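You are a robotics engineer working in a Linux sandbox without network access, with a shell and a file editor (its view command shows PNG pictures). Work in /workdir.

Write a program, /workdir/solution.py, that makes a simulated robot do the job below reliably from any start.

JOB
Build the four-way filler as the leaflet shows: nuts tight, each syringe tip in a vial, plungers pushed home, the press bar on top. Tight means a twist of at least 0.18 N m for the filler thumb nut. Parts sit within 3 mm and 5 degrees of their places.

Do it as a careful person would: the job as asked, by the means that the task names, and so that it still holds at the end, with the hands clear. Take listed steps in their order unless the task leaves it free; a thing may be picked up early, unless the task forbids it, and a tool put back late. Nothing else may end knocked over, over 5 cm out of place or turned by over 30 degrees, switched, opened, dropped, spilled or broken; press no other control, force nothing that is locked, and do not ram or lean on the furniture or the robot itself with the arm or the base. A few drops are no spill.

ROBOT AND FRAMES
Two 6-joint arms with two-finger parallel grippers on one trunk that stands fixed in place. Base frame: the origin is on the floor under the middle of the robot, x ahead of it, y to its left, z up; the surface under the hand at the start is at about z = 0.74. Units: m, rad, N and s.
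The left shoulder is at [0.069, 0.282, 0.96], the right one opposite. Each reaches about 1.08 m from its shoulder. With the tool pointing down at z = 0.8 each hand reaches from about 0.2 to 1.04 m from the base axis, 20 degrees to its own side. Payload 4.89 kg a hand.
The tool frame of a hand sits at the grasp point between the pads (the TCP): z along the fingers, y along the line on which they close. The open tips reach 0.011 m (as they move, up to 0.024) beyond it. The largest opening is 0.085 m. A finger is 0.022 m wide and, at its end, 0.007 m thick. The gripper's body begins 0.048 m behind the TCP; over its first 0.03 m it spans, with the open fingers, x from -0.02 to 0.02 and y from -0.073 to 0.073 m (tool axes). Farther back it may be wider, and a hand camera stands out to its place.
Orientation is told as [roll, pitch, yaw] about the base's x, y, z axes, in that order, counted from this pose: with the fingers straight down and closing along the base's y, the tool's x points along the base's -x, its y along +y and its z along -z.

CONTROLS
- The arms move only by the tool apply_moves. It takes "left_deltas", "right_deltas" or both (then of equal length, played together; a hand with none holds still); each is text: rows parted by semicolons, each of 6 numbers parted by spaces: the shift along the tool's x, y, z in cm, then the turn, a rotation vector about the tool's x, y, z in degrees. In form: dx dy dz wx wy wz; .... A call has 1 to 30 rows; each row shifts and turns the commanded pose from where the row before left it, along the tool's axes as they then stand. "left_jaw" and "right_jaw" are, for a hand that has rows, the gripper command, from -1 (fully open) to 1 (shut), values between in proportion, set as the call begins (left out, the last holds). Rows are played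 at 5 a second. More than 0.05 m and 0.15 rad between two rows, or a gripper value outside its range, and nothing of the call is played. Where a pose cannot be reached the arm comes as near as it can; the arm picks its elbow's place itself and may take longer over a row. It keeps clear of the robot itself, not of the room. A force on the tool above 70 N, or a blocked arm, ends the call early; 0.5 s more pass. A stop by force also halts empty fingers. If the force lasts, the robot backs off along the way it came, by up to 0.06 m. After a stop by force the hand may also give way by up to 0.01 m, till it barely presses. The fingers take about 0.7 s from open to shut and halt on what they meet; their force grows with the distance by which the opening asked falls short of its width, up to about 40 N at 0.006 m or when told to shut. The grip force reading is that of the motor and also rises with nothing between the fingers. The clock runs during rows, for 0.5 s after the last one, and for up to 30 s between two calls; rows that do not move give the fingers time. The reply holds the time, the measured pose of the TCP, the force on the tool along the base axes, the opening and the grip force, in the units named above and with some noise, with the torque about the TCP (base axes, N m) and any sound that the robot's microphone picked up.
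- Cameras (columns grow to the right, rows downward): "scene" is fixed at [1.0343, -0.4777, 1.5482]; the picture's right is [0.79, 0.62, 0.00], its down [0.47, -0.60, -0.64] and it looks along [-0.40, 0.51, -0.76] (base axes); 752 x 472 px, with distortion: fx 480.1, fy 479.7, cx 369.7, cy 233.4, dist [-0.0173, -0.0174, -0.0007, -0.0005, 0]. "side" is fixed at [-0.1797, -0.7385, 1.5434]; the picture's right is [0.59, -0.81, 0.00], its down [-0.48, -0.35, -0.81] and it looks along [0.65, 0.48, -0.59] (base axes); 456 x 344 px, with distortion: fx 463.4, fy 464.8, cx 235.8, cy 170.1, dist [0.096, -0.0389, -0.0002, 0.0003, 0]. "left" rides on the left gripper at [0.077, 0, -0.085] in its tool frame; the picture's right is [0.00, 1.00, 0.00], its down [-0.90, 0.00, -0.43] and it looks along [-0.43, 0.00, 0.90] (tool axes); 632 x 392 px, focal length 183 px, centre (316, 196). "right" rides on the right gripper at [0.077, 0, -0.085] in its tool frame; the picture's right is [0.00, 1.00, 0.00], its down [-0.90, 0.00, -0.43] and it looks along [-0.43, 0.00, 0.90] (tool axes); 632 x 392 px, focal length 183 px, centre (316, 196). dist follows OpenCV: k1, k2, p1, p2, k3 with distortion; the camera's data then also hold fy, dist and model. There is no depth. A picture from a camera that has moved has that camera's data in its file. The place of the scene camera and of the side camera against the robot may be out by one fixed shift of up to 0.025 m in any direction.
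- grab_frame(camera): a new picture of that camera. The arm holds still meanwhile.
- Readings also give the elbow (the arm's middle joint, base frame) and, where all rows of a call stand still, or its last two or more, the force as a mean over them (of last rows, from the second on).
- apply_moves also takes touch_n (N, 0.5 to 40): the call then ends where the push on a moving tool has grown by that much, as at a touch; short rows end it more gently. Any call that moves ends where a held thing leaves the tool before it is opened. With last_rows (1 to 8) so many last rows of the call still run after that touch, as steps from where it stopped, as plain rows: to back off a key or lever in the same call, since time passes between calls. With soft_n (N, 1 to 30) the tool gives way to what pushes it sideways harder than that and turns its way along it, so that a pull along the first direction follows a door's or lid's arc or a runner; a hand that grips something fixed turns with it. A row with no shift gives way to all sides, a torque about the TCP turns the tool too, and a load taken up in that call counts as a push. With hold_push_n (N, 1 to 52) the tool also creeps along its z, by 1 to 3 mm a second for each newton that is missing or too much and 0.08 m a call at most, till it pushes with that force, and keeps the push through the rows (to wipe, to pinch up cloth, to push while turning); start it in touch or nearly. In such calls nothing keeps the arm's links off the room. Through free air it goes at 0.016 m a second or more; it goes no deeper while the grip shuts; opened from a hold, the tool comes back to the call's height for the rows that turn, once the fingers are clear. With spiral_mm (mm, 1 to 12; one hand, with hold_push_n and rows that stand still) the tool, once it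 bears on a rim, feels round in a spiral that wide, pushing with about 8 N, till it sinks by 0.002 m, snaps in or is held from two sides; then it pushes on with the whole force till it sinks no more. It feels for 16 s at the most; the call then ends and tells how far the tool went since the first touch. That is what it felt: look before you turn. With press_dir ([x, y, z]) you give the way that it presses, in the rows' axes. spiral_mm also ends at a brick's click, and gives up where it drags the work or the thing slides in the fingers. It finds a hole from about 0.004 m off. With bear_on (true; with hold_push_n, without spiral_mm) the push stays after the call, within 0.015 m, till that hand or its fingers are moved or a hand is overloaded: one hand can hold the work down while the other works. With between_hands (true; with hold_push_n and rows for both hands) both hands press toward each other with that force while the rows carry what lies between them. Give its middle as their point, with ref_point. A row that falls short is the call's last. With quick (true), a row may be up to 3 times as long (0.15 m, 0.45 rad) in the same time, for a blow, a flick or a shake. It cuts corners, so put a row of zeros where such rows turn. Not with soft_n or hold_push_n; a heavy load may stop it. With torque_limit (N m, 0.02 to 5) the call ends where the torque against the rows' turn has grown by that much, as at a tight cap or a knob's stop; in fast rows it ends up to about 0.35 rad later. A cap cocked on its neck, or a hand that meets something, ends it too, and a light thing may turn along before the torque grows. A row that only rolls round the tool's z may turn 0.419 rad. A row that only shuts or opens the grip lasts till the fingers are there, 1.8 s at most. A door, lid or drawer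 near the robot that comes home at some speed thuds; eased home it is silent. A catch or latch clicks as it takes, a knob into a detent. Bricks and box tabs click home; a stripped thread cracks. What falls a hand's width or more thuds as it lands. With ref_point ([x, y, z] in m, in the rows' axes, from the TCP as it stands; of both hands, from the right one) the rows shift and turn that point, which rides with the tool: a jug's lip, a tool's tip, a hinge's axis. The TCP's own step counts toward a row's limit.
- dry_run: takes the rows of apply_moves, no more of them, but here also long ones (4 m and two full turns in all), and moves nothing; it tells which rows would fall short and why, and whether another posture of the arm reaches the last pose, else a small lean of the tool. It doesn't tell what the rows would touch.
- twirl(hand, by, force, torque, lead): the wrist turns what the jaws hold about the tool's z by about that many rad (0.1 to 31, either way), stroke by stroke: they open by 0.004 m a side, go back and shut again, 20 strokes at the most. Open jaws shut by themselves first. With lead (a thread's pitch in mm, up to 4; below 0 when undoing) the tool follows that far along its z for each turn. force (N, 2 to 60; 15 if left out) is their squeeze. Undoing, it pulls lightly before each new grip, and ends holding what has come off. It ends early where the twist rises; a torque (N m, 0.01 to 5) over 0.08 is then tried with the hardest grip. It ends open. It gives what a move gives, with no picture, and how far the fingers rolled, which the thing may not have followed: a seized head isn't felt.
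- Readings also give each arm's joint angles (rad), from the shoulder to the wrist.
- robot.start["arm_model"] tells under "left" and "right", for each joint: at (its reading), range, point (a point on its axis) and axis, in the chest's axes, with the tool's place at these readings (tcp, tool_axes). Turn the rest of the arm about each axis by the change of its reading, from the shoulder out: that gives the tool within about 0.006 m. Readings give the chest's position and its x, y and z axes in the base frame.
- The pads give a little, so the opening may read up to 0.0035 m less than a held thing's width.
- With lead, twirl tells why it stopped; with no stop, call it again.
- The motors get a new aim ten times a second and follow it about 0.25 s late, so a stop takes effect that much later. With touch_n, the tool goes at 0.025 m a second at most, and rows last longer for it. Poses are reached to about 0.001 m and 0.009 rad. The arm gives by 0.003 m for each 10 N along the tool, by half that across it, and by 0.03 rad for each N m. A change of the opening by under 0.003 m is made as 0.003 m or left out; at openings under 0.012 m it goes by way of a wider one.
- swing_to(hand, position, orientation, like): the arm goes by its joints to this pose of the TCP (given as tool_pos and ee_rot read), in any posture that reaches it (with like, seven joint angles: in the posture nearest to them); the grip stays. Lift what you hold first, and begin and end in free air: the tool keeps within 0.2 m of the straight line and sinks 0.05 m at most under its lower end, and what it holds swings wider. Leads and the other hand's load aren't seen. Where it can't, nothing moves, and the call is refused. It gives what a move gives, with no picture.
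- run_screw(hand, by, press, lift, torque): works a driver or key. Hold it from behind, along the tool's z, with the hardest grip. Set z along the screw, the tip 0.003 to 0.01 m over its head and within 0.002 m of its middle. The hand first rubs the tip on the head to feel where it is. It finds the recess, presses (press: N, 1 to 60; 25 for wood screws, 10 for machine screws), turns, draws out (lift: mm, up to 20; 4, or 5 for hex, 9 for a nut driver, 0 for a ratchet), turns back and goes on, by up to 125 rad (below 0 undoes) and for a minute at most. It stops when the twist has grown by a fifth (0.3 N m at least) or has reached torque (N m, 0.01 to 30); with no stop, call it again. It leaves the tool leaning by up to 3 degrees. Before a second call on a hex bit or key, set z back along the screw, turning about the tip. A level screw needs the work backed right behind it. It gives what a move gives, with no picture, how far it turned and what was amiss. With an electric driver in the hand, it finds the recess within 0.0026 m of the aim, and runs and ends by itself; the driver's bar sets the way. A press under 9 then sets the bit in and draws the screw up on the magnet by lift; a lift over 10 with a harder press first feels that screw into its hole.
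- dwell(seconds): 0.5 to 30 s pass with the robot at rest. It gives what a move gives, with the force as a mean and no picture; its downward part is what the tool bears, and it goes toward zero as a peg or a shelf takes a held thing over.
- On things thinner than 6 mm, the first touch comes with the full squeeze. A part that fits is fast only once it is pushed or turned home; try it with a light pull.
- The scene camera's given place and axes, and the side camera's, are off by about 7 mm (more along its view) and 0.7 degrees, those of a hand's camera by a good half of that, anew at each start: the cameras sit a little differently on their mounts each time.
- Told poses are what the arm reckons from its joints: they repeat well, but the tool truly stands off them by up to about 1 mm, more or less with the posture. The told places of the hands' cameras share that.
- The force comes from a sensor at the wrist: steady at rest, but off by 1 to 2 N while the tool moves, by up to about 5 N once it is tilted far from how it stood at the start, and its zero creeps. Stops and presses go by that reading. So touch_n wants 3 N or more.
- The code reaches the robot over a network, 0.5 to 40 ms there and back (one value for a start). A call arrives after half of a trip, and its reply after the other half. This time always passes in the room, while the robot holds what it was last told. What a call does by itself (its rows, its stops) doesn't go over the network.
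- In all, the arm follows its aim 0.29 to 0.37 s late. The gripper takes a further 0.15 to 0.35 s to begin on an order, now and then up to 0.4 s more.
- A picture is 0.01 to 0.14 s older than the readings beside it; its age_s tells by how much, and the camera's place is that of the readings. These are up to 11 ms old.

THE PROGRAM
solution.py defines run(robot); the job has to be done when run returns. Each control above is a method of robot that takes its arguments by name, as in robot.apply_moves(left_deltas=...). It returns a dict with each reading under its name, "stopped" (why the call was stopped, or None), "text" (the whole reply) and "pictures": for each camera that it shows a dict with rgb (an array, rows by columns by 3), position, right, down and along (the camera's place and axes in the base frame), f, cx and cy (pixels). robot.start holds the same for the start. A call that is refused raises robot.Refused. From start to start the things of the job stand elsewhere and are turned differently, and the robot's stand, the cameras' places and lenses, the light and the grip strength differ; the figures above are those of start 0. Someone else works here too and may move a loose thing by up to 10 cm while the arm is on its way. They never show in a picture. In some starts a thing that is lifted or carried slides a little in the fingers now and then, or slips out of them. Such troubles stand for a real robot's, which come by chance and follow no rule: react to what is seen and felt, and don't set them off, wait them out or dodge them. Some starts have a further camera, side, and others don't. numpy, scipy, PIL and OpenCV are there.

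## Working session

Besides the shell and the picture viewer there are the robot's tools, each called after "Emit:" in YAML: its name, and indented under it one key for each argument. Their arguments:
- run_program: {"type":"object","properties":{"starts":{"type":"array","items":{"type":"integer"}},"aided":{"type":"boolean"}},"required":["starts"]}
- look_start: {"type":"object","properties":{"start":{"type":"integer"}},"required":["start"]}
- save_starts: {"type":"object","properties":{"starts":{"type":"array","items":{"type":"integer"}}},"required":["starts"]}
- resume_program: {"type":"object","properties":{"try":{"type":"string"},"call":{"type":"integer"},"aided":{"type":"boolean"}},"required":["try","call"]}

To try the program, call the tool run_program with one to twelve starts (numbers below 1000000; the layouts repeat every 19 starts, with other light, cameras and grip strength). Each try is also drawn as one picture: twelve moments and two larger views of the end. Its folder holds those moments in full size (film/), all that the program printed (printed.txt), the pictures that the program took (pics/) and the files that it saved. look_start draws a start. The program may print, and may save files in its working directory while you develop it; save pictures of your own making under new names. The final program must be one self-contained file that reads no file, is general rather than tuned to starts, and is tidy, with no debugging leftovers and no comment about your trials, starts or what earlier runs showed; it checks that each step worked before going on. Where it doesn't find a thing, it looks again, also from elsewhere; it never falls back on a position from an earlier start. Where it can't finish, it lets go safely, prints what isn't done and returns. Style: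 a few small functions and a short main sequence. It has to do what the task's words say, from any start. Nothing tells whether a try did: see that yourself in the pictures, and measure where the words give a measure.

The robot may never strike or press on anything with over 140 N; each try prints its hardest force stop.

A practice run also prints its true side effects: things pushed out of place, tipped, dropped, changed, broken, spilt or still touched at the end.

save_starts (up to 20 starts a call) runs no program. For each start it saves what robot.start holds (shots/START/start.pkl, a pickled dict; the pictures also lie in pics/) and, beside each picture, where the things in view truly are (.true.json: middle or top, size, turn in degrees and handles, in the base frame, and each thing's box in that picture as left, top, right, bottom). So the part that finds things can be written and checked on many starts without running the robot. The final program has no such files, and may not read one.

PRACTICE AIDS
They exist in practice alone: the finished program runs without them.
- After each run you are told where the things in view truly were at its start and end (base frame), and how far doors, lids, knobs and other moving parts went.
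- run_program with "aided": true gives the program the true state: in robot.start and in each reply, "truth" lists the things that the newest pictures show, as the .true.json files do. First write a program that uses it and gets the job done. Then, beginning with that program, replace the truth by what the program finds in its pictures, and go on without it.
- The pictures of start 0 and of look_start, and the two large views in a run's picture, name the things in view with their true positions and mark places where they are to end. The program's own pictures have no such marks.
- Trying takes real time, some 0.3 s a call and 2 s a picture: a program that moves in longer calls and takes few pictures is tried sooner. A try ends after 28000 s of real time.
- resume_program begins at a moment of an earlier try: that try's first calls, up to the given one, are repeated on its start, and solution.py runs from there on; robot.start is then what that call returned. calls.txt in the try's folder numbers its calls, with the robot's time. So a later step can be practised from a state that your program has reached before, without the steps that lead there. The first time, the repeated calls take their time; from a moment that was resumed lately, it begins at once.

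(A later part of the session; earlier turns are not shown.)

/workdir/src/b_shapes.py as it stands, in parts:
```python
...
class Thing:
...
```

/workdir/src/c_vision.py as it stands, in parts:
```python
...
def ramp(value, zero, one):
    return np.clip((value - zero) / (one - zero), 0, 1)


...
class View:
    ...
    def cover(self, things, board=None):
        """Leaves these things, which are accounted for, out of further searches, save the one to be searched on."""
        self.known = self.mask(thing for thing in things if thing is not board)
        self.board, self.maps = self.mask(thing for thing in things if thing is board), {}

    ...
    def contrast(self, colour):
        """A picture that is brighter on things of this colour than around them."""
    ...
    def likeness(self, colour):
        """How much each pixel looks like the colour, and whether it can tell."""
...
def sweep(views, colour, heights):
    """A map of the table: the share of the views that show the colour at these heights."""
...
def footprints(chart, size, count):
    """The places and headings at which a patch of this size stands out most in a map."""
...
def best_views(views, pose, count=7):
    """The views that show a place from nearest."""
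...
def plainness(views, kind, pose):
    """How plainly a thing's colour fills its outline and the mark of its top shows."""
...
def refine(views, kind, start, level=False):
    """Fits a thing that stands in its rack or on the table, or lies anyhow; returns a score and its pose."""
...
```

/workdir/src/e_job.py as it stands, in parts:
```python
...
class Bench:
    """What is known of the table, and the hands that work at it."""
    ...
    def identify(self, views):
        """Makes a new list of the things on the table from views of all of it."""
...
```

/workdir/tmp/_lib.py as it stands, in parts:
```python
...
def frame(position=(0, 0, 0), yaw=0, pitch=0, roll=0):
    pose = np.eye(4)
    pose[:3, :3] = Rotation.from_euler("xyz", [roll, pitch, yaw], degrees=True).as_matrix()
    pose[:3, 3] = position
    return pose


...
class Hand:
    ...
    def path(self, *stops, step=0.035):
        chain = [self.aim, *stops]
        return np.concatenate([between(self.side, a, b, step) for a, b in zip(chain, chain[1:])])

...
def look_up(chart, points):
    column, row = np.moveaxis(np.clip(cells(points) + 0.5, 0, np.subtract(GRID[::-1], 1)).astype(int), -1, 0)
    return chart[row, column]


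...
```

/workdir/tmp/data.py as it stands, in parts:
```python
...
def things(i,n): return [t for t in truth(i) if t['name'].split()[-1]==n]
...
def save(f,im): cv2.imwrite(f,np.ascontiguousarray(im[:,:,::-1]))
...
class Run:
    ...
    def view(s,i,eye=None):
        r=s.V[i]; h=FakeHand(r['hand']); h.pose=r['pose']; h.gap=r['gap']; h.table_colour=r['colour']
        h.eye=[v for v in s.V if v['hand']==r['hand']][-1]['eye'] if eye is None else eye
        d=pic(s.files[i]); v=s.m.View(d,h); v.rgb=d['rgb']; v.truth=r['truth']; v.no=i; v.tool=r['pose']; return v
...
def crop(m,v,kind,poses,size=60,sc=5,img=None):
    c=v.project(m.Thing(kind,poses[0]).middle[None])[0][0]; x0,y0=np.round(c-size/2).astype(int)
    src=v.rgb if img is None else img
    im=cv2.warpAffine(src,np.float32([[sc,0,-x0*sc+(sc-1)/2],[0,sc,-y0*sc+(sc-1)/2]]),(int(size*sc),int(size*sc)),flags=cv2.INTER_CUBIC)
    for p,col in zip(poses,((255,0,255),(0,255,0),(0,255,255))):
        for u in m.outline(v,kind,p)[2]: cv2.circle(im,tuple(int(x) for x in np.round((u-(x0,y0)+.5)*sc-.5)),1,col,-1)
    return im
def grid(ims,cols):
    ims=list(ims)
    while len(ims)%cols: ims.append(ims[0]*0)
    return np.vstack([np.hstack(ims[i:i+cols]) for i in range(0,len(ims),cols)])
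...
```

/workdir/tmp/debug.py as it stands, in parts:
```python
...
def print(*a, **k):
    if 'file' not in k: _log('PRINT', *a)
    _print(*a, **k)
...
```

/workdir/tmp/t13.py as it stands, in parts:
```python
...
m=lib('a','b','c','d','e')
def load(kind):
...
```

Emit:
run_program:
  starts: [38,39,43,44,46,47,50,51,54,56]

```text
start 38: the program ran to its end; ended at 1557 s after 484 calls; force stops 0; side effects: none; picture: runs/034_start38/film.png
truly, at the start (base frame, m): filler base middle [0.732, -0.034, 0.751], turned -92.0 degrees; filler upright middle [0.821, -0.265, 0.824], turned -102.0 degrees; filler upright middle [0.808, -0.328, 0.824], turned -102.0 degrees; syringe plate middle [0.603, -0.317, 0.76], turned -117.0 degrees; glass vial middle [0.65, 0.05, 0.773], turned 19.0 degrees; syringe barrel middle [0.764, 0.396, 0.789], turned -93.0 degrees; glass vial middle [0.58, 0.094, 0.773], turned -97.0 degrees; syringe barrel middle [0.761, 0.349, 0.789], turned -93.0 degrees; glass vial middle [0.912, 0.292, 0.773], turned -24.0 degrees; syringe barrel middle [0.759, 0.301, 0.789], turned -93.0 degrees; glass vial middle [0.954, 0.222, 0.773], turned 180.0 degrees; syringe barrel middle [0.756, 0.253, 0.789], turned -93.0 degrees; press bar middle [0.502, -0.324, 0.764], turned 42.0 degrees; filler thumb nut middle [0.503, 0.037, 0.748], turned 176.0 degrees; filler thumb nut middle [0.609, -0.016, 0.748], turned 121.0 degrees; filler plunger middle [0.661, 0.317, 0.791], turned -95.0 degrees
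truly, at the end (base frame, m): filler base middle [0.732, -0.034, 0.751], turned -92.0 degrees; filler upright middle [0.728, -0.139, 0.824], turned -93.0 degrees; filler upright middle [0.735, 0.071, 0.824], turned -93.0 degrees; syringe plate middle [0.731, -0.034, 0.885], turned -92.0 degrees; glass vial middle [0.73, -0.093, 0.779], turned 33.0 degrees; syringe barrel middle [0.734, 0.027, 0.848], turned -91.0 degrees; glass vial middle [0.731, -0.054, 0.779], turned 176.0 degrees; syringe barrel middle [0.732, -0.014, 0.848], turned -91.0 degrees; glass vial middle [0.734, 0.026, 0.779], turned 138.0 degrees; syringe barrel middle [0.73, -0.054, 0.848], turned -91.0 degrees; glass vial middle [0.732, -0.014, 0.779], turned -168.0 degrees; syringe barrel middle [0.729, -0.094, 0.848], turned 90.0 degrees; press bar middle [0.732, -0.034, 0.909], turned -91.0 degrees; filler thumb nut middle [0.735, 0.072, 0.897], turned 31.0 degrees; filler thumb nut middle [0.728, -0.139, 0.897], turned -122.0 degrees; filler plunger middle [0.734, 0.027, 0.86], turned 161.0 degrees

start 39: the program ran to its end; ended at 1536 s after 492 calls; force stops 0; side effects: none; picture: runs/034_start39/film.png
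truly, at the start (base frame, m): filler base middle [0.859, -0.097, 0.751], turned 92.0 degrees; filler upright middle [0.88, -0.338, 0.824], turned -90.0 degrees; filler upright middle [0.88, -0.402, 0.824], turned -90.0 degrees; syringe plate middle [0.768, -0.41, 0.76], turned -90.0 degrees; glass vial middle [0.917, 0.313, 0.773], turned 113.0 degrees; syringe barrel middle [0.88, 0.262, 0.789], turned -90.0 degrees; glass vial middle [0.949, 0.127, 0.773], turned -73.0 degrees; syringe barrel middle [0.88, 0.214, 0.789], turned -90.0 degrees; glass vial middle [0.649, -0.062, 0.773], turned 86.0 degrees; syringe barrel middle [0.88, 0.166, 0.789], turned -90.0 degrees; glass vial middle [0.879, 0.065, 0.773], turned -67.0 degrees; syringe barrel middle [0.88, 0.118, 0.789], turned -90.0 degrees; press bar middle [0.641, -0.453, 0.749], turned 84.0 degrees; filler thumb nut middle [0.716, 0.018, 0.748], turned -23.0 degrees; filler thumb nut middle [0.657, 0.018, 0.748], turned 52.0 degrees; filler plunger middle [0.78, 0.262, 0.791], turned -90.0 degrees
truly, at the end (base frame, m): filler base middle [0.844, -0.091, 0.751], turned 101.0 degrees; filler upright middle [0.864, -0.194, 0.824], turned -80.0 degrees; filler upright middle [0.825, 0.013, 0.824], turned -80.0 degrees; syringe plate middle [0.844, -0.091, 0.885], turned 101.0 degrees; glass vial middle [0.833, -0.032, 0.779], turned -15.0 degrees; syringe barrel middle [0.834, -0.032, 0.848], turned -78.0 degrees; glass vial middle [0.84, -0.071, 0.779], turned -106.0 degrees; syringe barrel middle [0.84, -0.07, 0.848], turned -79.0 degrees; glass vial middle [0.849, -0.11, 0.779], turned 101.0 degrees; syringe barrel middle [0.849, -0.11, 0.848], turned -79.0 degrees; glass vial middle [0.855, -0.149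, 0.779], turned -52.0 degrees; syringe barrel middle [0.856, -0.149, 0.848], turned -77.0 degrees; press bar middle [0.845, -0.09, 0.909], turned -79.0 degrees; filler thumb nut middle [0.864, -0.194, 0.897], turned 11.0 degrees; filler thumb nut middle [0.825, 0.013, 0.897], turned -67.0 degrees; filler plunger middle [0.834, -0.032, 0.86], turned -167.0 degrees

start 43: the program ran to its end; ended at 2036 s after 667 calls; force stops 0; side effects: none; picture: runs/034_start43/film.png
truly, at the start (base frame, m): filler base middle [0.819, -0.082, 0.751], turned -24.0 degrees; filler upright middle [0.933, -0.322, 0.824], turned -83.0 degrees; filler upright middle [0.94, -0.386, 0.824], turned -83.0 degrees; syringe plate middle [0.802, -0.46, 0.76], turned -81.0 degrees; glass vial middle [0.673, 0.098, 0.773], turned 117.0 degrees; syringe barrel middle [0.911, 0.256, 0.789], turned -74.0 degrees; glass vial middle [0.823, 0.263, 0.773], turned 110.0 degrees; syringe barrel middle [0.925, 0.21, 0.789], turned -74.0 degrees; glass vial middle [0.664, 0.043, 0.773], turned 130.0 degrees; syringe barrel middle [0.938, 0.164, 0.789], turned -74.0 degrees; glass vial middle [1.04, 0.121, 0.773], turned -140.0 degrees; syringe barrel middle [0.951, 0.118, 0.789], turned -74.0 degrees; press bar middle [0.677, -0.551, 0.752], turned -106.0 degrees; filler thumb nut middle [0.83, -0.214, 0.748], turned 168.0 degrees; filler thumb nut middle [1.024, -0.394, 0.748], turned -164.0 degrees; filler plunger middle [0.823, 0.205, 0.791], turned -86.0 degrees
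truly, at the end (base frame, m): filler base middle [0.787, -0.073, 0.751], turned -26.0 degrees; filler upright middle [0.693, -0.028, 0.824], turned 154.0 degrees; filler upright middle [0.881, -0.118, 0.824], turned -26.0 degrees; syringe plate middle [0.788, -0.072, 0.885], turned 154.0 degrees; glass vial middle [0.768, -0.064, 0.779], turned -120.0 degrees; syringe barrel middle [0.842, -0.099, 0.848], turned -27.0 degrees; glass vial middle [0.841, -0.099, 0.779], turned 134.0 degrees; syringe barrel middle [0.805, -0.081, 0.848], turned -27.0 degrees; glass vial middle [0.733, -0.047, 0.779], turned 125.0 degrees; syringe barrel middle [0.77, -0.064, 0.848], turned -27.0 degrees; glass vial middle [0.805, -0.081, 0.779], turned 136.0 degrees; syringe barrel middle [0.734, -0.046, 0.848], turned -28.0 degrees; press bar middle [0.788, -0.072, 0.909], turned 155.0 degrees; filler thumb nut middle [0.693, -0.028, 0.897], turned 138.0 degrees; filler thumb nut middle [0.881, -0.118, 0.897], turned -175.0 degrees; filler plunger middle [0.842, -0.099, 0.86], turned -111.0 degrees
Setback: the upright slipped out of the fingers
Setback: the upright did not stay in its seat

start 44: the program ran to its end; ended at 1469 s after 469 calls; force stops 0; side effects: none; picture: runs/034_start44/film.png
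truly, at the start (base frame, m): filler base middle [0.831, -0.002, 0.751], turned -147.0 degrees; filler upright middle [0.9, -0.289, 0.824], turned -91.0 degrees; filler upright middle [0.898, -0.353, 0.824], turned -91.0 degrees; syringe plate middle [0.775, -0.268, 0.76], turned -90.0 degrees; glass vial middle [0.652, 0.084, 0.773], turned 156.0 degrees; syringe barrel middle [0.901, 0.341, 0.789], turned -91.0 degrees; glass vial middle [0.574, 0.048, 0.773], turned -81.0 degrees; syringe barrel middle [0.899, 0.293, 0.789], turned -91.0 degrees; glass vial middle [0.846, 0.313, 0.773], turned 48.0 degrees; syringe barrel middle [0.898, 0.245, 0.789], turned -91.0 degrees; glass vial middle [0.837, 0.427, 0.773], turned 119.0 degrees; syringe barrel middle [0.897, 0.197, 0.789], turned -91.0 degrees; press bar middle [0.625, -0.291, 0.749], turned 103.0 degrees; filler thumb nut middle [0.611, -0.147, 0.748], turned -99.0 degrees; filler thumb nut middle [0.653, 0.023, 0.748], turned 21.0 degrees; filler plunger middle [0.777, 0.3, 0.791], turned -103.0 degrees
truly, at the end (base frame, m): filler base middle [0.811, 0.02, 0.751], turned -128.0 degrees; filler upright middle [0.746, -0.063, 0.824], turned 52.0 degrees; filler upright middle [0.876, 0.102, 0.824], turned 51.0 degrees; syringe plate middle [0.811, 0.02, 0.885], turned -128.0 degrees; glass vial middle [0.774, -0.028, 0.779], turned -114.0 degrees; syringe barrel middle [0.848, 0.067, 0.848], turned -128.0 degrees; glass vial middle [0.798, 0.004, 0.779], turned -22.0 degrees; syringe barrel middle [0.823, 0.035, 0.848], turned 55.0 degrees; glass vial middle [0.823, 0.035, 0.779], turned 101.0 degrees; syringe barrel middle [0.799, 0.003, 0.848], turned 51.0 degrees; glass vial middle [0.847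, 0.067, 0.779], turned -168.0 degrees; syringe barrel middle [0.774, -0.028, 0.848], turned -130.0 degrees; press bar middle [0.811, 0.02, 0.909], turned 53.0 degrees; filler thumb nut middle [0.876, 0.102, 0.897], turned -73.0 degrees; filler thumb nut middle [0.746, -0.063, 0.897], turned 64.0 degrees; filler plunger middle [0.848, 0.067, 0.86], turned 138.0 degrees

start 46: the program ran to its end; ended at 2683 s after 894 calls; force stops 0; side effects: none; picture: runs/034_start46/film.png
truly, at the start (base frame, m): filler base middle [0.912, -0.033, 0.751], turned -90.0 degrees; filler upright middle [0.873, -0.247, 0.824], turned -97.0 degrees; filler upright middle [0.865, -0.31, 0.824], turned -97.0 degrees; syringe plate middle [0.776, -0.349, 0.76], turned -88.0 degrees; glass vial middle [0.625, -0.015, 0.773], turned -3.0 degrees; syringe barrel middle [0.904, 0.348, 0.789], turned -80.0 degrees; glass vial middle [0.6, 0.051, 0.773], turned -48.0 degrees; syringe barrel middle [0.912, 0.301, 0.789], turned -80.0 degrees; glass vial middle [0.703, 0.395, 0.773], turned -58.0 degrees; syringe barrel middle [0.921, 0.254, 0.789], turned -80.0 degrees; glass vial middle [0.788, 0.385, 0.773], turned 154.0 degrees; syringe barrel middle [0.929, 0.206, 0.789], turned -80.0 degrees; press bar middle [0.648, -0.32, 0.755], turned 78.0 degrees; filler thumb nut middle [0.66, -0.004, 0.753], turned 121.0 degrees; filler thumb nut middle [0.61, -0.191, 0.748], turned -174.0 degrees; filler plunger middle [0.772, 0.287, 0.791], turned -83.0 degrees
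truly, at the end (base frame, m): filler base middle [0.871, -0.045, 0.751], turned -80.0 degrees; filler upright middle [0.853, 0.059, 0.824], turned -81.0 degrees; filler upright middle [0.89, -0.148, 0.824], turned -81.0 degrees; syringe plate middle [0.872, -0.044, 0.885], turned 100.0 degrees; glass vial middle [0.867, -0.025, 0.779], turned -129.0 degrees; syringe barrel middle [0.882, -0.103, 0.848], turned -78.0 degrees; glass vial middle [0.881, -0.103, 0.779], turned -56.0 degrees; syringe barrel middle [0.875, -0.063, 0.848], turned -81.0 degrees; glass vial middle [0.874, -0.064, 0.779], turned -92.0 degrees; syringe barrel middle [0.868, -0.024, 0.848], turned -81.0 degrees; glass vial middle [0.861, 0.015, 0.779], turned -52.0 degrees; syringe barrel middle [0.862, 0.015, 0.848], turned -80.0 degrees; press bar middle [0.872, -0.043, 0.909], turned 100.0 degrees; filler thumb nut middle [0.853, 0.059, 0.897], turned 32.0 degrees; filler thumb nut middle [0.89, -0.148, 0.897], turned 91.0 degrees; filler plunger middle [0.882, -0.103, 0.86], turned -59.0 degrees
Setback: the vial is not where it was
Setback: no vial is to be seen
Setback: the vial is not where it was
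Setback: no vial is to be seen
Setback: no vial is to be seen
Setback: no vial is to be seen

start 47: the program ran to its end; ended at 1481 s after 449 calls; force stops 0; side effects: none; picture: runs/034_start47/film.png
truly, at the start (base frame, m): filler base middle [0.689, -0.025, 0.751], turned -67.0 degrees; filler upright middle [0.756, -0.273, 0.824], turned -117.0 degrees; filler upright middle [0.727, -0.33, 0.824], turned -117.0 degrees; syringe plate middle [0.62, -0.318, 0.76], turned -92.0 degrees; glass vial middle [0.543, 0.105, 0.773], turned 63.0 degrees; syringe barrel middle [0.752, 0.393, 0.789], turned -101.0 degrees; glass vial middle [0.565, 0.438, 0.773], turned 15.0 degrees; syringe barrel middle [0.743, 0.346, 0.789], turned -101.0 degrees; glass vial middle [0.874, 0.287, 0.773], turned -75.0 degrees; syringe barrel middle [0.734, 0.298, 0.789], turned -101.0 degrees; glass vial middle [0.534, 0.045, 0.773], turned -80.0 degrees; syringe barrel middle [0.725, 0.251, 0.789], turned -101.0 degrees; press bar middle [0.465, -0.282, 0.749], turned 101.0 degrees; filler thumb nut middle [0.54, -0.168, 0.748], turned 90.0 degrees; filler thumb nut middle [0.536, -0.34, 0.755], turned 15.0 degrees; filler plunger middle [0.647, 0.372, 0.791], turned -85.0 degrees
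truly, at the end (base frame, m): filler base middle [0.689, -0.025, 0.751], turned -67.0 degrees; filler upright middle [0.731, -0.121, 0.824], turned -67.0 degrees; filler upright middle [0.647, 0.071, 0.824], turned -67.0 degrees; syringe plate middle [0.689, -0.025, 0.885], turned 114.0 degrees; glass vial middle [0.697, -0.044, 0.779], turned -49.0 degrees; syringe barrel middle [0.665, 0.03, 0.848], turned -65.0 degrees; glass vial middle [0.665, 0.031, 0.779], turned -129.0 degrees; syringe barrel middle [0.681, -0.007, 0.848], turned 115.0 degrees; glass vial middle [0.681, -0.007, 0.779], turned -82.0 degrees; syringe barrel middle [0.697, -0.042, 0.848], turned 114.0 degrees; glass vial middle [0.713, -0.08, 0.779], turned 140.0 degrees; syringe barrel middle [0.713, -0.079, 0.848], turned 115.0 degrees; press bar middle [0.689, -0.024, 0.909], turned 114.0 degrees; filler thumb nut middle [0.731, -0.121, 0.897], turned -124.0 degrees; filler thumb nut middle [0.647, 0.071, 0.897], turned -123.0 degrees; filler plunger middle [0.665, 0.03, 0.86], turned 150.0 degrees

start 50: the program ran to its end; ended at 1776 s after 580 calls; force stops 0; side effects: none; picture: runs/034_start50/film.png
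truly, at the start (base frame, m): filler base middle [0.897, -0.046, 0.751], turned -122.0 degrees; filler upright middle [0.91, -0.318, 0.824], turned -61.0 degrees; filler upright middle [0.941, -0.374, 0.824], turned -61.0 degrees; syringe plate middle [0.818, -0.36, 0.76], turned -90.0 degrees; glass vial middle [0.767, 0.37, 0.773], turned 154.0 degrees; syringe barrel middle [0.968, 0.328, 0.789], turned -68.0 degrees; glass vial middle [0.714, -0.004, 0.773], turned 115.0 degrees; syringe barrel middle [0.986, 0.284, 0.789], turned -68.0 degrees; glass vial middle [0.909, 0.19, 0.773], turned 45.0 degrees; syringe barrel middle [1.004, 0.239, 0.789], turned -68.0 degrees; glass vial middle [0.683, 0.074, 0.773], turned -152.0 degrees; syringe barrel middle [1.022, 0.195, 0.789], turned -68.0 degrees; press bar middle [0.691, -0.35, 0.749], turned -101.0 degrees; filler thumb nut middle [0.765, -0.273, 0.748], turned 5.0 degrees; filler thumb nut middle [0.961, -0.222, 0.748], turned 127.0 degrees; filler plunger middle [0.852, 0.295, 0.791], turned -103.0 degrees
truly, at the end (base frame, m): filler base middle [0.848, -0.05, 0.751], turned -95.0 degrees; filler upright middle [0.84, -0.154, 0.824], turned -95.0 degrees; filler upright middle [0.856, 0.055, 0.824], turned -95.0 degrees; syringe plate middle [0.848, -0.049, 0.885], turned -94.0 degrees; glass vial middle [0.853, 0.01, 0.779], turned 87.0 degrees; syringe barrel middle [0.853, 0.012, 0.848], turned -92.0 degrees; glass vial middle [0.844, -0.11, 0.779], turned -64.0 degrees; syringe barrel middle [0.85, -0.029, 0.848], turned -96.0 degrees; glass vial middle [0.85, -0.03, 0.779], turned 53.0 degrees; syringe barrel middle [0.847, -0.069, 0.848], turned -93.0 degrees; glass vial middle [0.847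, -0.07, 0.779], turned -95.0 degrees; syringe barrel middle [0.844, -0.109, 0.848], turned -94.0 degrees; press bar middle [0.848, -0.049, 0.909], turned -94.0 degrees; filler thumb nut middle [0.856, 0.055, 0.897], turned 134.0 degrees; filler thumb nut middle [0.84, -0.154, 0.897], turned 55.0 degrees; filler plunger middle [0.853, 0.012, 0.86], turned 14.0 degrees

start 51: the program ran to its end; ended at 1832 s after 657 calls; force stops 0; side effects: none; picture: runs/034_start51/film.png
truly, at the start (base frame, m): filler base middle [0.778, -0.247, 0.751], turned -180.0 degrees; filler upright middle [0.866, -0.426, 0.824], turned -99.0 degrees; filler upright middle [0.856, -0.489, 0.824], turned -99.0 degrees; syringe plate middle [0.722, -0.487, 0.76], turned -95.0 degrees; glass vial middle [0.935, 0.118, 0.773], turned 44.0 degrees; syringe barrel middle [0.797, 0.223, 0.789], turned -92.0 degrees; glass vial middle [0.619, 0.327, 0.773], turned -4.0 degrees; syringe barrel middle [0.795, 0.175, 0.789], turned -92.0 degrees; glass vial middle [0.771, -0.07, 0.773], turned -86.0 degrees; syringe barrel middle [0.793, 0.127, 0.789], turned -92.0 degrees; glass vial middle [0.665, 0.004, 0.773], turned 55.0 degrees; syringe barrel middle [0.791, 0.08, 0.789], turned -92.0 degrees; press bar middle [0.602, -0.437, 0.749], turned 63.0 degrees; filler thumb nut middle [0.852, -0.006, 0.748], turned -61.0 degrees; filler thumb nut middle [0.555, -0.134, 0.748], turned 46.0 degrees; filler plunger middle [0.694, 0.213, 0.791], turned -87.0 degrees
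truly, at the end (base frame, m): filler base middle [0.791, -0.175, 0.751], turned -180.0 degrees; filler upright middle [0.686, -0.177, 0.824], turned 0.0 degrees; filler upright middle [0.896, -0.174, 0.824], turned 0.0 degrees; syringe plate middle [0.791, -0.175, 0.885], turned -179.0 degrees; glass vial middle [0.811, -0.176, 0.779], turned 119.0 degrees; syringe barrel middle [0.852, -0.174, 0.848], turned -179.0 degrees; glass vial middle [0.851, -0.175, 0.779], turned -5.0 degrees; syringe barrel middle [0.811, -0.174, 0.848], turned 180.0 degrees; glass vial middle [0.731, -0.177, 0.779], turned 68.0 degrees; syringe barrel middle [0.772, -0.175, 0.848], turned -179.0 degrees; glass vial middle [0.772, -0.176, 0.779], turned 18.0 degrees; syringe barrel middle [0.732, -0.175, 0.848], turned -179.0 degrees; press bar middle [0.791, -0.175, 0.909], turned -179.0 degrees; filler thumb nut middle [0.896, -0.174, 0.897], turned 99.0 degrees; filler thumb nut middle [0.686, -0.177, 0.897], turned -27.0 degrees; filler plunger middle [0.852, -0.174, 0.86], turned -172.0 degrees
Setback: the base is not where it was
Setback: the vial did not go into its seat

start 54: the program ran to its end; ended at 1494 s after 459 calls; force stops 0; side effects: none; picture: runs/034_start54/film.png
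truly, at the start (base frame, m): filler base middle [0.76, 0.019, 0.751], turned -95.0 degrees; filler upright middle [0.851, -0.204, 0.824], turned -75.0 degrees; filler upright middle [0.867, -0.265, 0.824], turned -75.0 degrees; syringe plate middle [0.722, -0.307, 0.76], turned -91.0 degrees; glass vial middle [0.588, 0.2, 0.773], turned -172.0 degrees; syringe barrel middle [0.798, 0.356, 0.789], turned -86.0 degrees; glass vial middle [0.888, 0.514, 0.773], turned 3.0 degrees; syringe barrel middle [0.801, 0.308, 0.789], turned -86.0 degrees; glass vial middle [0.585, 0.135, 0.773], turned 141.0 degrees; syringe barrel middle [0.805, 0.26, 0.789], turned -86.0 degrees; glass vial middle [0.529, -0.056, 0.773], turned -48.0 degrees; syringe barrel middle [0.809, 0.212, 0.789], turned -86.0 degrees; press bar middle [0.889, -0.057, 0.749], turned 85.0 degrees; filler thumb nut middle [0.65, 0.029, 0.748], turned -16.0 degrees; filler thumb nut middle [0.86, 0.069, 0.748], turned -93.0 degrees; filler plunger middle [0.702, 0.442, 0.791], turned -93.0 degrees
truly, at the end (base frame, m): filler base middle [0.76, 0.019, 0.751], turned -95.0 degrees; filler upright middle [0.751, -0.085, 0.824], turned -96.0 degrees; filler upright middle [0.77, 0.123, 0.824], turned -96.0 degrees; syringe plate middle [0.76, 0.019, 0.885], turned 85.0 degrees; glass vial middle [0.762, 0.039, 0.779], turned 103.0 degrees; syringe barrel middle [0.766, 0.079, 0.848], turned 85.0 degrees; glass vial middle [0.766, 0.078, 0.779], turned -93.0 degrees; syringe barrel middle [0.762, 0.039, 0.848], turned -95.0 degrees; glass vial middle [0.759, -0.001, 0.779], turned 45.0 degrees; syringe barrel middle [0.759, -0.001, 0.848], turned -95.0 degrees; glass vial middle [0.755, -0.041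, 0.779], turned -125.0 degrees; syringe barrel middle [0.755, -0.041, 0.848], turned -92.0 degrees; press bar middle [0.76, 0.02, 0.909], turned 85.0 degrees; filler thumb nut middle [0.751, -0.085, 0.897], turned 155.0 degrees; filler thumb nut middle [0.77, 0.123, 0.897], turned -71.0 degrees; filler plunger middle [0.766, 0.079, 0.86], turned -126.0 degrees

start 56: the program ran to its end; ended at 1912 s after 594 calls; force stops 0; side effects: none; picture: runs/034_start56/film.png
truly, at the start (base frame, m): filler base middle [0.702, -0.072, 0.751], turned -93.0 degrees; filler upright middle [0.821, -0.311, 0.824], turned -79.0 degrees; filler upright middle [0.833, -0.374, 0.824], turned -79.0 degrees; syringe plate middle [0.609, -0.361, 0.76], turned -70.0 degrees; glass vial middle [0.587, -0.016, 0.773], turned -140.0 degrees; syringe barrel middle [0.787, 0.355, 0.789], turned -101.0 degrees; glass vial middle [0.627, 0.373, 0.773], turned 161.0 degrees; syringe barrel middle [0.778, 0.308, 0.789], turned -101.0 degrees; glass vial middle [0.592, 0.023, 0.773], turned -165.0 degrees; syringe barrel middle [0.768, 0.26, 0.789], turned -101.0 degrees; glass vial middle [0.489, -0.19, 0.773], turned 160.0 degrees; syringe barrel middle [0.759, 0.213, 0.789], turned -101.0 degrees; press bar middle [0.545, -0.418, 0.765], turned 118.0 degrees; filler thumb nut middle [0.722, 0.116, 0.748], turned -7.0 degrees; filler thumb nut middle [0.475, 0.101, 0.748], turned 66.0 degrees; filler plunger middle [0.668, 0.315, 0.791], turned -84.0 degrees
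truly, at the end (base frame, m): filler base middle [0.702, -0.072, 0.751], turned -93.0 degrees; filler upright middle [0.698, -0.177, 0.824], turned 87.0 degrees; filler upright middle [0.707, 0.033, 0.824], turned -93.0 degrees; syringe plate middle [0.702, -0.072, 0.885], turned 88.0 degrees; glass vial middle [0.7, -0.131, 0.779], turned -157.0 degrees; syringe barrel middle [0.704, -0.012, 0.848], turned -92.0 degrees; glass vial middle [0.705, -0.012, 0.779], turned 74.0 degrees; syringe barrel middle [0.703, -0.052, 0.848], turned -93.0 degrees; glass vial middle [0.701, -0.092, 0.779], turned 142.0 degrees; syringe barrel middle [0.701, -0.091, 0.848], turned 88.0 degrees; glass vial middle [0.703, -0.052, 0.779], turned -151.0 degrees; syringe barrel middle [0.7, -0.132, 0.848], turned -92.0 degrees; press bar middle [0.702, -0.072, 0.909], turned -92.0 degrees; filler thumb nut middle [0.698, -0.177, 0.897], turned -53.0 degrees; filler thumb nut middle [0.707, 0.033, 0.897], turned 8.0 degrees; filler plunger middle [0.704, -0.012, 0.86], turned -180.0 degrees
Setback: something is in the way of the upright
```

```bash
cd /workdir; cp -r src tmp/src_034; ls runs/034_start46 runs/034_start46/film | head -40; grep -n "PRINT\|found vial\|pick vial\|mount" runs/034_start46/log.txt | cut -c1-230 | head -60
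```

```text
runs/034_start46:
calls.txt
dbg.pkl
film
film.png
log.txt
pics
printed.txt
solution.py

runs/034_start46/film:
00_0s.png
01_55s.png
02_132s.png
03_249s.png
04_412s.png
05_606s.png
06_933s.png
07_1237s.png
08_1523s.png
09_1951s.png
10_2280s.png
11_2683s.png
13:  39    71   found vial 1.14[796.9,382.5,767.,]L0 0.85[711.8,391.,767.,]L0 
14:  39    71   found vial 1.14[796.9,382.5,767.,]L0 0.96[1173.9,-265.9,747.8]L90 0.93[1156.5,703.2,749.8]L90 0.85[711.8,391.,767.,]L0 0.82[1177.2,700.9,748.9]L90 
28:  65   173   found vial 1.08[788.4,385.2,767.,]L0 0.75[703.4,395.8,767.,]L0 
29:  65   173   found vial 1.08[788.4,385.2,767.,]L0 0.99[1152.8,-261.6,748.1]L90 0.81[1145.4,702.9,752.5]L90 0.75[703.4,395.8,767.,]L0 0.64[1169.1,700.7,752.8]L90 
38: 104   303 mount ======== vial -60
40: 108   322   fit pick vial v36 sup 0.85 pl 0.65 moved[-0.9  1.2 -0. ] 
49: 137   377 mount ======== vial -20
52: 146   409   found vial 
53: 146   409 PRINT Setback: the vial is not where it was
67: 195   509   found vial 0.79[703.6,395.3,767.,]L0 0.76[625.7,-15.3,767.,]L0 
68: 195   509 mount ======== vial -20
70: 197   544   fit pick vial v63 sup 0.69 pl 0.67 moved[-2.1  0.7 -0. ] 
81: 218   593 mount ======== vial 20
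83: 221   606   fit pick vial v69 sup 0.54 pl 0.45 moved[-1.7 -0.5 -0. ] 
94: 252   682 mount ======== vial 60
95: 252   682 PRINT Setback: no vial is to be seen
107: 293   756   found vial 
108: 293   756   found vial 0.64[1121.5,701.9,747.4]L90 
109: 293   756 mount ======== vial 60
112: 301   810   found vial 
113: 301   810 PRINT Setback: the vial is not where it was
127: 349   902   found vial 
128: 349   902 mount ======== vial 60
129: 349   902 PRINT Setback: no vial is to be seen
142: 398  1028   found vial 
143: 398  1028 mount ======== vial 60
144: 398  1028 PRINT Setback: no vial is to be seen
158: 447  1141   found vial 
159: 447  1141 mount ======== vial 60
160: 447  1141 PRINT Setback: no vial is to be seen
174: 496  1267   found vial 0.84[600.1,50.1,767.,]L0 
175: 496  1267 mount ======== vial 60
177: 498  1303   fit pick vial v180 sup 0.72 pl 0.55 moved[ 0.4  1.2 -0. ] 
188: 517  1345 mount ======== upright -105
201: 540  1407 mount ======== upright 105
212: 566  1467 mount ======== plate 0
225: 588  1525 mount ======== nut -105
248: 632  1818 mount ======== nut 105
263: 658  2054 mount ======== barrel -60
274: 673  2092 mount ======== barrel -20
285: 686  2121 mount ======== barrel 20
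296: 699  2152 mount ======== barrel 60
306: 718  2192 mount ======== plunger -60
318: 740  2244 mount ======== plunger -20
332: 777  2341 mount ======== plunger 20
346: 817  2458 mount ======== plunger 60
358: 840  2516 mount ======== bar 0
```

View /workdir/runs/034_start46/film.png

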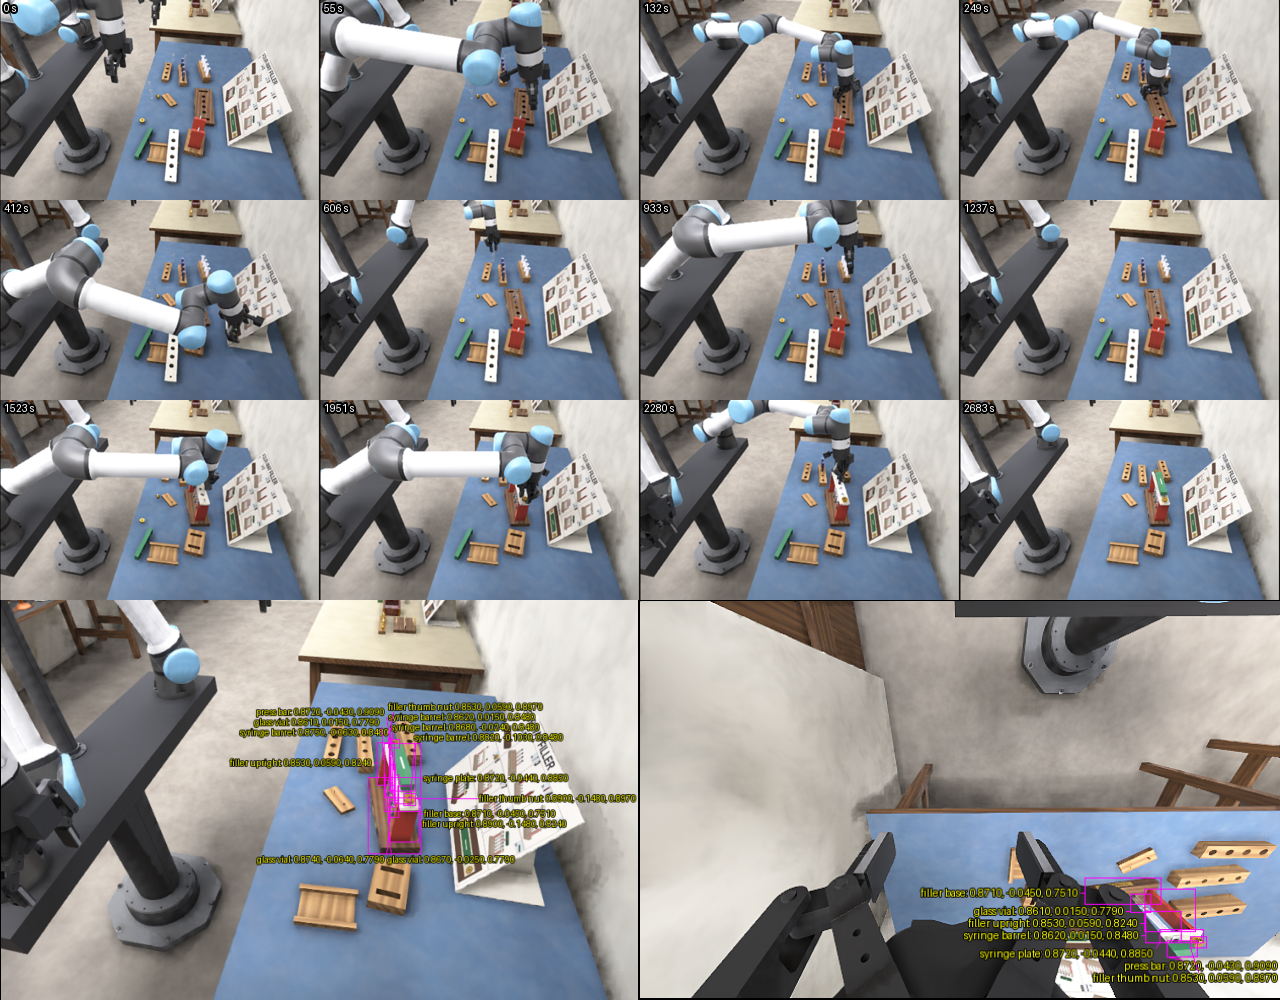

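```bash
cd /workdir && cat > tmp/t34.py <<'E'
from t13 import *
R=Run(m,'runs/034_start46')
vs=[R.view(i) for i in range(18)]
ims=[]
for xy in ((0.625,-0.015),(0.6,0.051),(0.703,0.395),(0.788,0.385)):
    p=m.frame((*xy,.74)); b=m.best_views(vs,p)
    s,q=m.refine(vs,m.VIAL,p); print(xy,round(s,2),q[:3,3],round(m.plainness(b,m.VIAL,q),2),[v.no for v in b],[v.hand.name[0] for v in b])
    for v in b[:4]:
        ims.append(crop(m,v,m.VIAL,[p],size=70,sc=2.8))
        l=np.uint8(np.dstack([v.likeness('glass')[...,0]*255]*2+[v.likeness('glass')[...,1]*120]))
        ims.append(crop(m,v,m.VIAL,[p],size=70,sc=2.8,img=l))
save('tmp/o.png',grid(ims,8))
print([v.hand.table_colour for v in vs[::9]])
E
python3 tmp/t34.py
```

```text
(0.625, -0.015) 0.82 [ 0.626 -0.015  0.74 ] 0.31 [16, 7, 15, 6, 13, 4, 14] ['r', 'l', 'r', 'l', 'r', 'l', 'r']
(0.6, 0.051) 0.8 [0.601 0.051 0.74 ] 0.27 [7, 16, 6, 15, 4, 5, 13] ['l', 'r', 'l', 'r', 'l', 'l', 'r']
(0.703, 0.395) 0.75 [0.703 0.396 0.74 ] 0.27 [1, 4, 0, 5, 7, 6, 16] ['l', 'l', 'l', 'l', 'l', 'l', 'r']
(0.788, 0.385) 1.09 [0.788 0.385 0.74 ] 0.51 [2, 3, 1, 4, 8, 7, 0] ['l', 'l', 'l', 'l', 'l', 'l', 'l']
[array([151., 172., 205.], dtype=float32), array([122., 149., 185.], dtype=float32)]
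```

View /workdir/tmp/o.png

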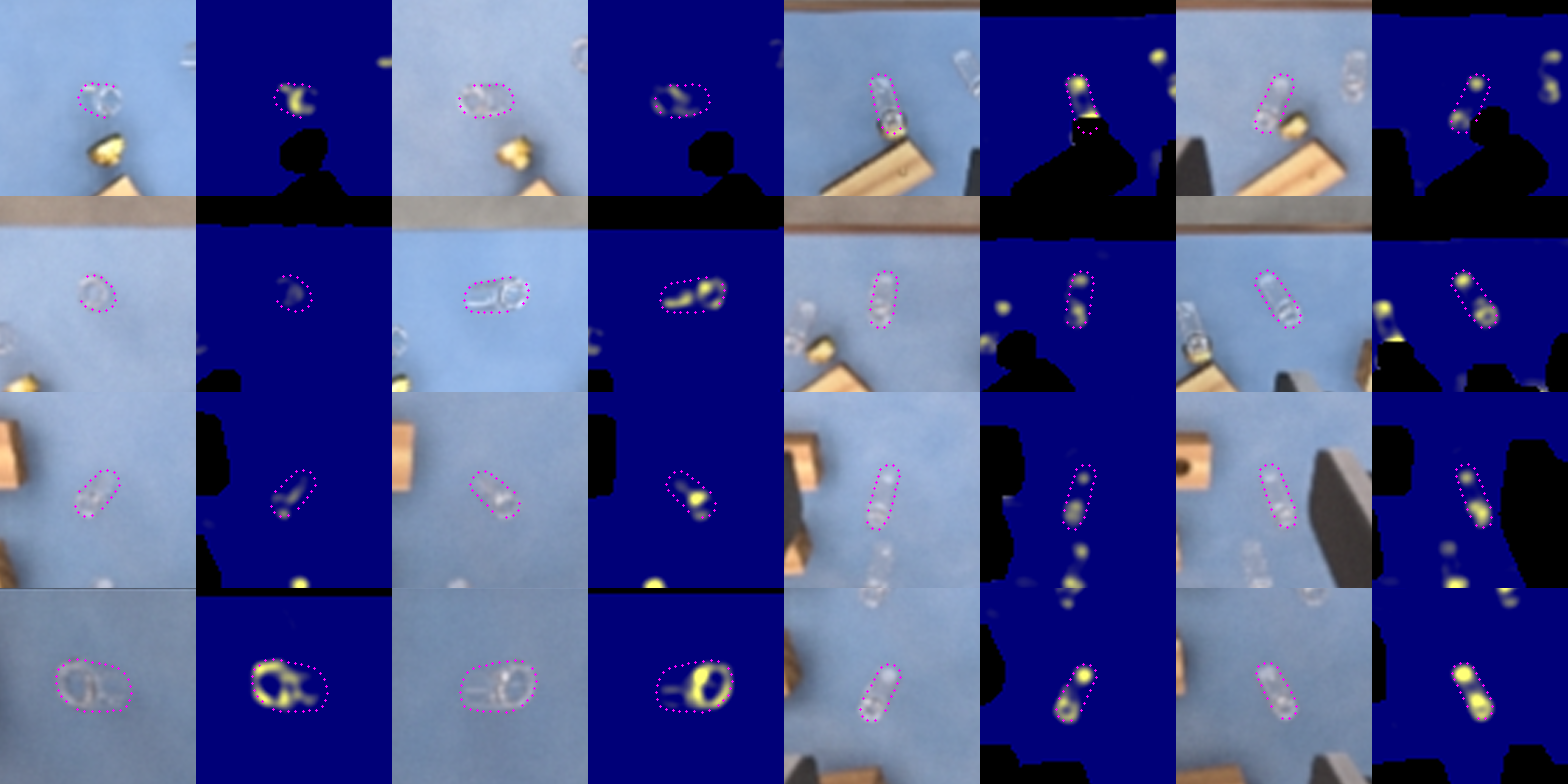

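```bash
cd /workdir && nproc && free -g | head -2 && cat > tmp/t35.py <<'E'
# cache first-survey states (views covered with everything but vials) for a vial benchmark
from t13 import *
import multiprocessing as mp, os
def job(d):
    cv2.setNumThreads(1)
    try: R=Run(m,d)
    except Exception as e: return None
    if len(R.V)<28: return None
    st=int(d.split('start')[1]); vs=[R.view(i) for i in range(18)]
    b=m.Bench.__new__(m.Bench); b.things=[]; b.part=None; b.phantoms=[]; b.calibrated=True
    b.base=m.Thing(m.BASE,m.frame()); b.hands=[]
    f0=m.Bench.find
    b.find=lambda v,k,c: [] if k is m.VIAL else f0(b,v,k,c)
    b.identify(vs)
    return dict(d=d,things=[(t.kind.name,t.pose) for t in b.things],top=b.top,true=[t['centre'][:2] for t in things(st%19,'vial')])
if __name__=='__main__':
    D=[d for d in sorted(glob.glob('runs/0*_start*')) if os.path.exists(d+'/dbg.pkl') and d[5:8] in('028','030','034','031','029')]
    seen={}; 
    for d in D: seen[d.split('start')[1]]=d
    with mp.Pool(4) as p: S=[s for s in p.map(job,list(seen.values())) if s]
    pickle.dump(S,open('tmp/first.pkl','wb')); print(len(S),[len(s['true']) for s in S])
E
time python3 tmp/t35.py
```

```text
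2
               total        used        free      shared  buff/cache   available
Mem:               3           0           3           0           0           3
33 [4, 4, 4, 4, 4, 4, 4, 4, 4, 4, 4, 4, 4, 4, 4, 4, 4, 4, 4, 4, 4, 4, 4, 4, 4, 4, 4, 4, 4, 4, 4, 4, 4]
real	4m16.785s
user	7m58.359s
sys	0m13.528s
```

```bash
cd /workdir && cat > tmp/t36.py <<'E'
from t13 import *
import multiprocessing as mp
def like(v,lo,hi,k,sig):
    red, light, blue = cv2.split(np.log(v.tone)); warm,lime=red-light,light-blue
    knows=np.float32(v.clear>v.known)
    rim=v.contrast('glass'); rim-=cv2.morphologyEx(rim,cv2.MORPH_OPEN,np.ones((k,k)))
    l=m.ramp(cv2.GaussianBlur(rim,(0,0),sig),lo,hi)*m.ramp(red-blue,.85,.55)
    other=(abs(warm-.05)>.17)|(abs(lime-.05)>.2)|(light<-.6)
    knows*=cv2.dilate(np.uint8(other),np.ones((5,5)))<=v.board
    return np.dstack([l*knows,knows]).astype(np.float32)
VAR=[(.1,.6,9,1.2),(.05,.4,9,1.2),(.1,.5,15,1.2),(.06,.35,15,1.2),(.1,.3,15,1.2)]
def job(s):
    cv2.setNumThreads(1)
    R=Run(m,s['d']); vs=[R.view(i) for i in range(18)]
    for v in vs: v.cover([m.Thing(R.K[k],p) for k,p in s['things']])
    out=[]
    for var in VAR:
        for v in vs: v.maps['glass']=like(v,*var)
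        chart=m.sweep(vs,'glass',.74+np.linspace(.4,1,4)*.066)
        P=m.footprints(chart,(.018,.018),40)
        d=lambda p:min(np.linalg.norm(p[1]-t) for t in s['true'])
        tr=[max([p[0] for p in P if np.linalg.norm(p[1]-t)<.008],default=0) for t in s['true']]
        inner=cv2.erode(s['top'],np.ones((15,15)))
        fa=[p[0] for p in P if d(p)>.008]+[0]; fi=[p[0] for p in P if d(p)>.008 and m.look_up(inner,p[1])]+[0]
        out.append((min(tr),fa[0],fi[0],sum(f>=min(tr) for f in fa),sum(f>=min(tr) for f in fi)))
    return s['d'],out
if __name__=='__main__':
    S=pickle.load(open('tmp/first.pkl','rb'))
    with mp.Pool(2) as p:
        for d,out in p.imap(job,S): print(d[5:].ljust(12),' | '.join('%.2f %.2f %.2f %2d %2d'%o for o in out))
E
time python3 tmp/t36.py
```

```text
031_start0   0.30 0.12 0.11  0  0 | 0.43 0.19 0.15  0  0 | 0.43 0.32 0.18  0  0 | 0.51 0.37 0.22  0  0 | 0.54 0.37 0.24  0  0
031_start1   0.20 0.14 0.11  0  0 | 0.32 0.17 0.13  0  0 | 0.28 0.37 0.16  2  0 | 0.38 0.39 0.24  1  0 | 0.40 0.39 0.27  0  0
028_start12  0.24 0.12 0.07  0  0 | 0.36 0.15 0.13  0  0 | 0.31 0.40 0.26  2  0 | 0.39 0.39 0.34  1  0 | 0.41 0.40 0.35  0  0
028_start13  0.23 0.13 0.12  0  0 | 0.34 0.17 0.13  0  0 | 0.33 0.32 0.19  0  0 | 0.42 0.35 0.27  0  0 | 0.46 0.37 0.29  0  0
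028_start16  0.22 0.10 0.06  0  0 | 0.35 0.14 0.12  0  0 | 0.32 0.35 0.29  1  0 | 0.41 0.40 0.29  0  0 | 0.44 0.41 0.29  0  0
028_start5   0.27 0.17 0.17  0  0 | 0.37 0.17 0.17  0  0 | 0.35 0.34 0.18  0  0 | 0.40 0.38 0.24  0  0 | 0.42 0.38 0.26  0  0
031_start6   0.31 0.11 0.11  0  0 | 0.42 0.15 0.14  0  0 | 0.37 0.29 0.22  0  0 | 0.41 0.35 0.31  0  0 | 0.44 0.37 0.34  0  0
031_start8   0.23 0.14 0.12  0  0 | 0.35 0.17 0.17  0  0 | 0.31 0.38 0.26  2  0 | 0.40 0.39 0.26  0  0 | 0.42 0.40 0.26  0  0
028_start9   0.31 0.10 0.08  0  0 | 0.43 0.16 0.15  0  0 | 0.43 0.38 0.23  0  0 | 0.50 0.41 0.31  0  0 | 0.54 0.40 0.32  0  0
030_start21  0.25 0.15 0.08  0  0 | 0.36 0.18 0.06  0  0 | 0.40 0.40 0.11  1  0 | 0.45 0.38 0.00  0  0 | 0.48 0.41 0.00  0  0
030_start22  0.33 0.11 0.11  0  0 | 0.41 0.17 0.13  0  0 | 0.41 0.32 0.24  0  0 | 0.42 0.35 0.32  0  0 | 0.47 0.36 0.33  0  0
030_start23  0.38 0.14 0.12  0  0 | 0.48 0.22 0.20  0  0 | 0.45 0.41 0.35  0  0 | 0.49 0.40 0.36  0  0 | 0.52 0.42 0.36  0  0
030_start26  0.19 0.26 0.11  1  0 | 0.31 0.28 0.13  0  0 | 0.29 0.33 0.20  3  0 | 0.39 0.34 0.25  0  0 | 0.40 0.34 0.27  0  0
030_start29  0.29 0.22 0.22  0  0 | 0.38 0.29 0.29  0  0 | 0.35 0.30 0.30  0  0 | 0.39 0.37 0.34  0  0 | 0.41 0.39 0.35  0  0
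030_start30  0.33 0.10 0.07  0  0 | 0.45 0.13 0.08  0  0 | 0.43 0.33 0.18  0  0 | 0.48 0.33 0.28  0  0 | 0.51 0.33 0.30  0  0
030_start32  0.24 0.14 0.09  0  0 | 0.37 0.17 0.11  0  0 | 0.34 0.36 0.30  2  0 | 0.42 0.39 0.29  0  0 | 0.45 0.40 0.30  0  0
030_start33  0.28 0.17 0.14  0  0 | 0.40 0.17 0.16  0  0 | 0.38 0.38 0.00  0  0 | 0.46 0.40 0.19  0  0 | 0.49 0.40 0.21  0  0
030_start34  0.31 0.13 0.13  0  0 | 0.41 0.16 0.16  0  0 | 0.38 0.34 0.23  0  0 | 0.39 0.37 0.33  0  0 | 0.42 0.38 0.35  0  0
030_start36  0.33 0.12 0.12  0  0 | 0.45 0.15 0.13  0  0 | 0.45 0.27 0.25  0  0 | 0.52 0.34 0.32  0  0 | 0.55 0.35 0.34  0  0
031_start2   0.29 0.14 0.00  0  0 | 0.42 0.18 0.05  0  0 | 0.42 0.36 0.11  0  0 | 0.47 0.39 0.00  0  0 | 0.49 0.39 0.00  0  0
031_start3   0.23 0.16 0.07  0  0 | 0.34 0.18 0.09  0  0 | 0.33 0.36 0.20  2  0 | 0.42 0.38 0.23  0  0 | 0.46 0.38 0.24  0  0
031_start4   0.29 0.15 0.06  0  0 | 0.41 0.17 0.09  0  0 | 0.37 0.36 0.16  0  0 | 0.44 0.40 0.20  0  0 | 0.46 0.40 0.22  0  0
031_start7   0.25 0.14 0.12  0  0 | 0.37 0.17 0.15  0  0 | 0.35 0.33 0.14  0  0 | 0.43 0.39 0.18  0  0 | 0.45 0.40 0.20  0  0
034_start38  0.31 0.14 0.14  0  0 | 0.44 0.20 0.19  0  0 | 0.40 0.38 0.20  0  0 | 0.46 0.39 0.24  0  0 | 0.48 0.40 0.25  0  0
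034_start39  0.29 0.14 0.12  0  0 | 0.41 0.16 0.15  0  0 | 0.37 0.34 0.18  0  0 | 0.43 0.38 0.27  0  0 | 0.45 0.39 0.31  0  0
034_start43  0.32 0.14 0.14  0  0 | 0.42 0.18 0.15  0  0 | 0.37 0.39 0.22  1  0 | 0.42 0.39 0.24  0  0 | 0.44 0.40 0.27  0  0
034_start44  0.34 0.15 0.07  0  0 | 0.42 0.17 0.09  0  0 | 0.38 0.32 0.31  0  0 | 0.38 0.36 0.36  0  0 | 0.40 0.39 0.38  0  0
034_start46  0.13 0.17 0.15  7  2 | 0.24 0.20 0.16  0  0 | 0.19 0.35 0.21 19  1 | 0.28 0.38 0.27 11  0 | 0.30 0.39 0.29 10  0
034_start47  0.34 0.08 0.08  0  0 | 0.47 0.11 0.10  0  0 | 0.51 0.31 0.20  0  0 | 0.52 0.41 0.21  0  0 | 0.53 0.42 0.24  0  0
034_start50  0.26 0.11 0.10  0  0 | 0.37 0.19 0.19  0  0 | 0.35 0.34 0.27  0  0 | 0.39 0.34 0.34  0  0 | 0.43 0.36 0.35  0  0
034_start51  0.29 0.12 0.07  0  0 | 0.41 0.15 0.09  0  0 | 0.38 0.41 0.16  1  0 | 0.45 0.39 0.24  0  0 | 0.48 0.40 0.26  0  0
034_start54  0.36 0.12 0.07  0  0 | 0.44 0.15 0.11  0  0 | 0.39 0.37 0.23  0  0 | 0.38 0.40 0.27  2  0 | 0.40 0.41 0.28  1  0
034_start56  0.31 0.17 0.17  0  0 | 0.44 0.18 0.18  0  0 | 0.43 0.33 0.26  0  0 | 0.48 0.43 0.39  0  0 | 0.50 0.45 0.42  0  0
real	0m42.124s
user	1m20.647s
sys	0m0.830s
```

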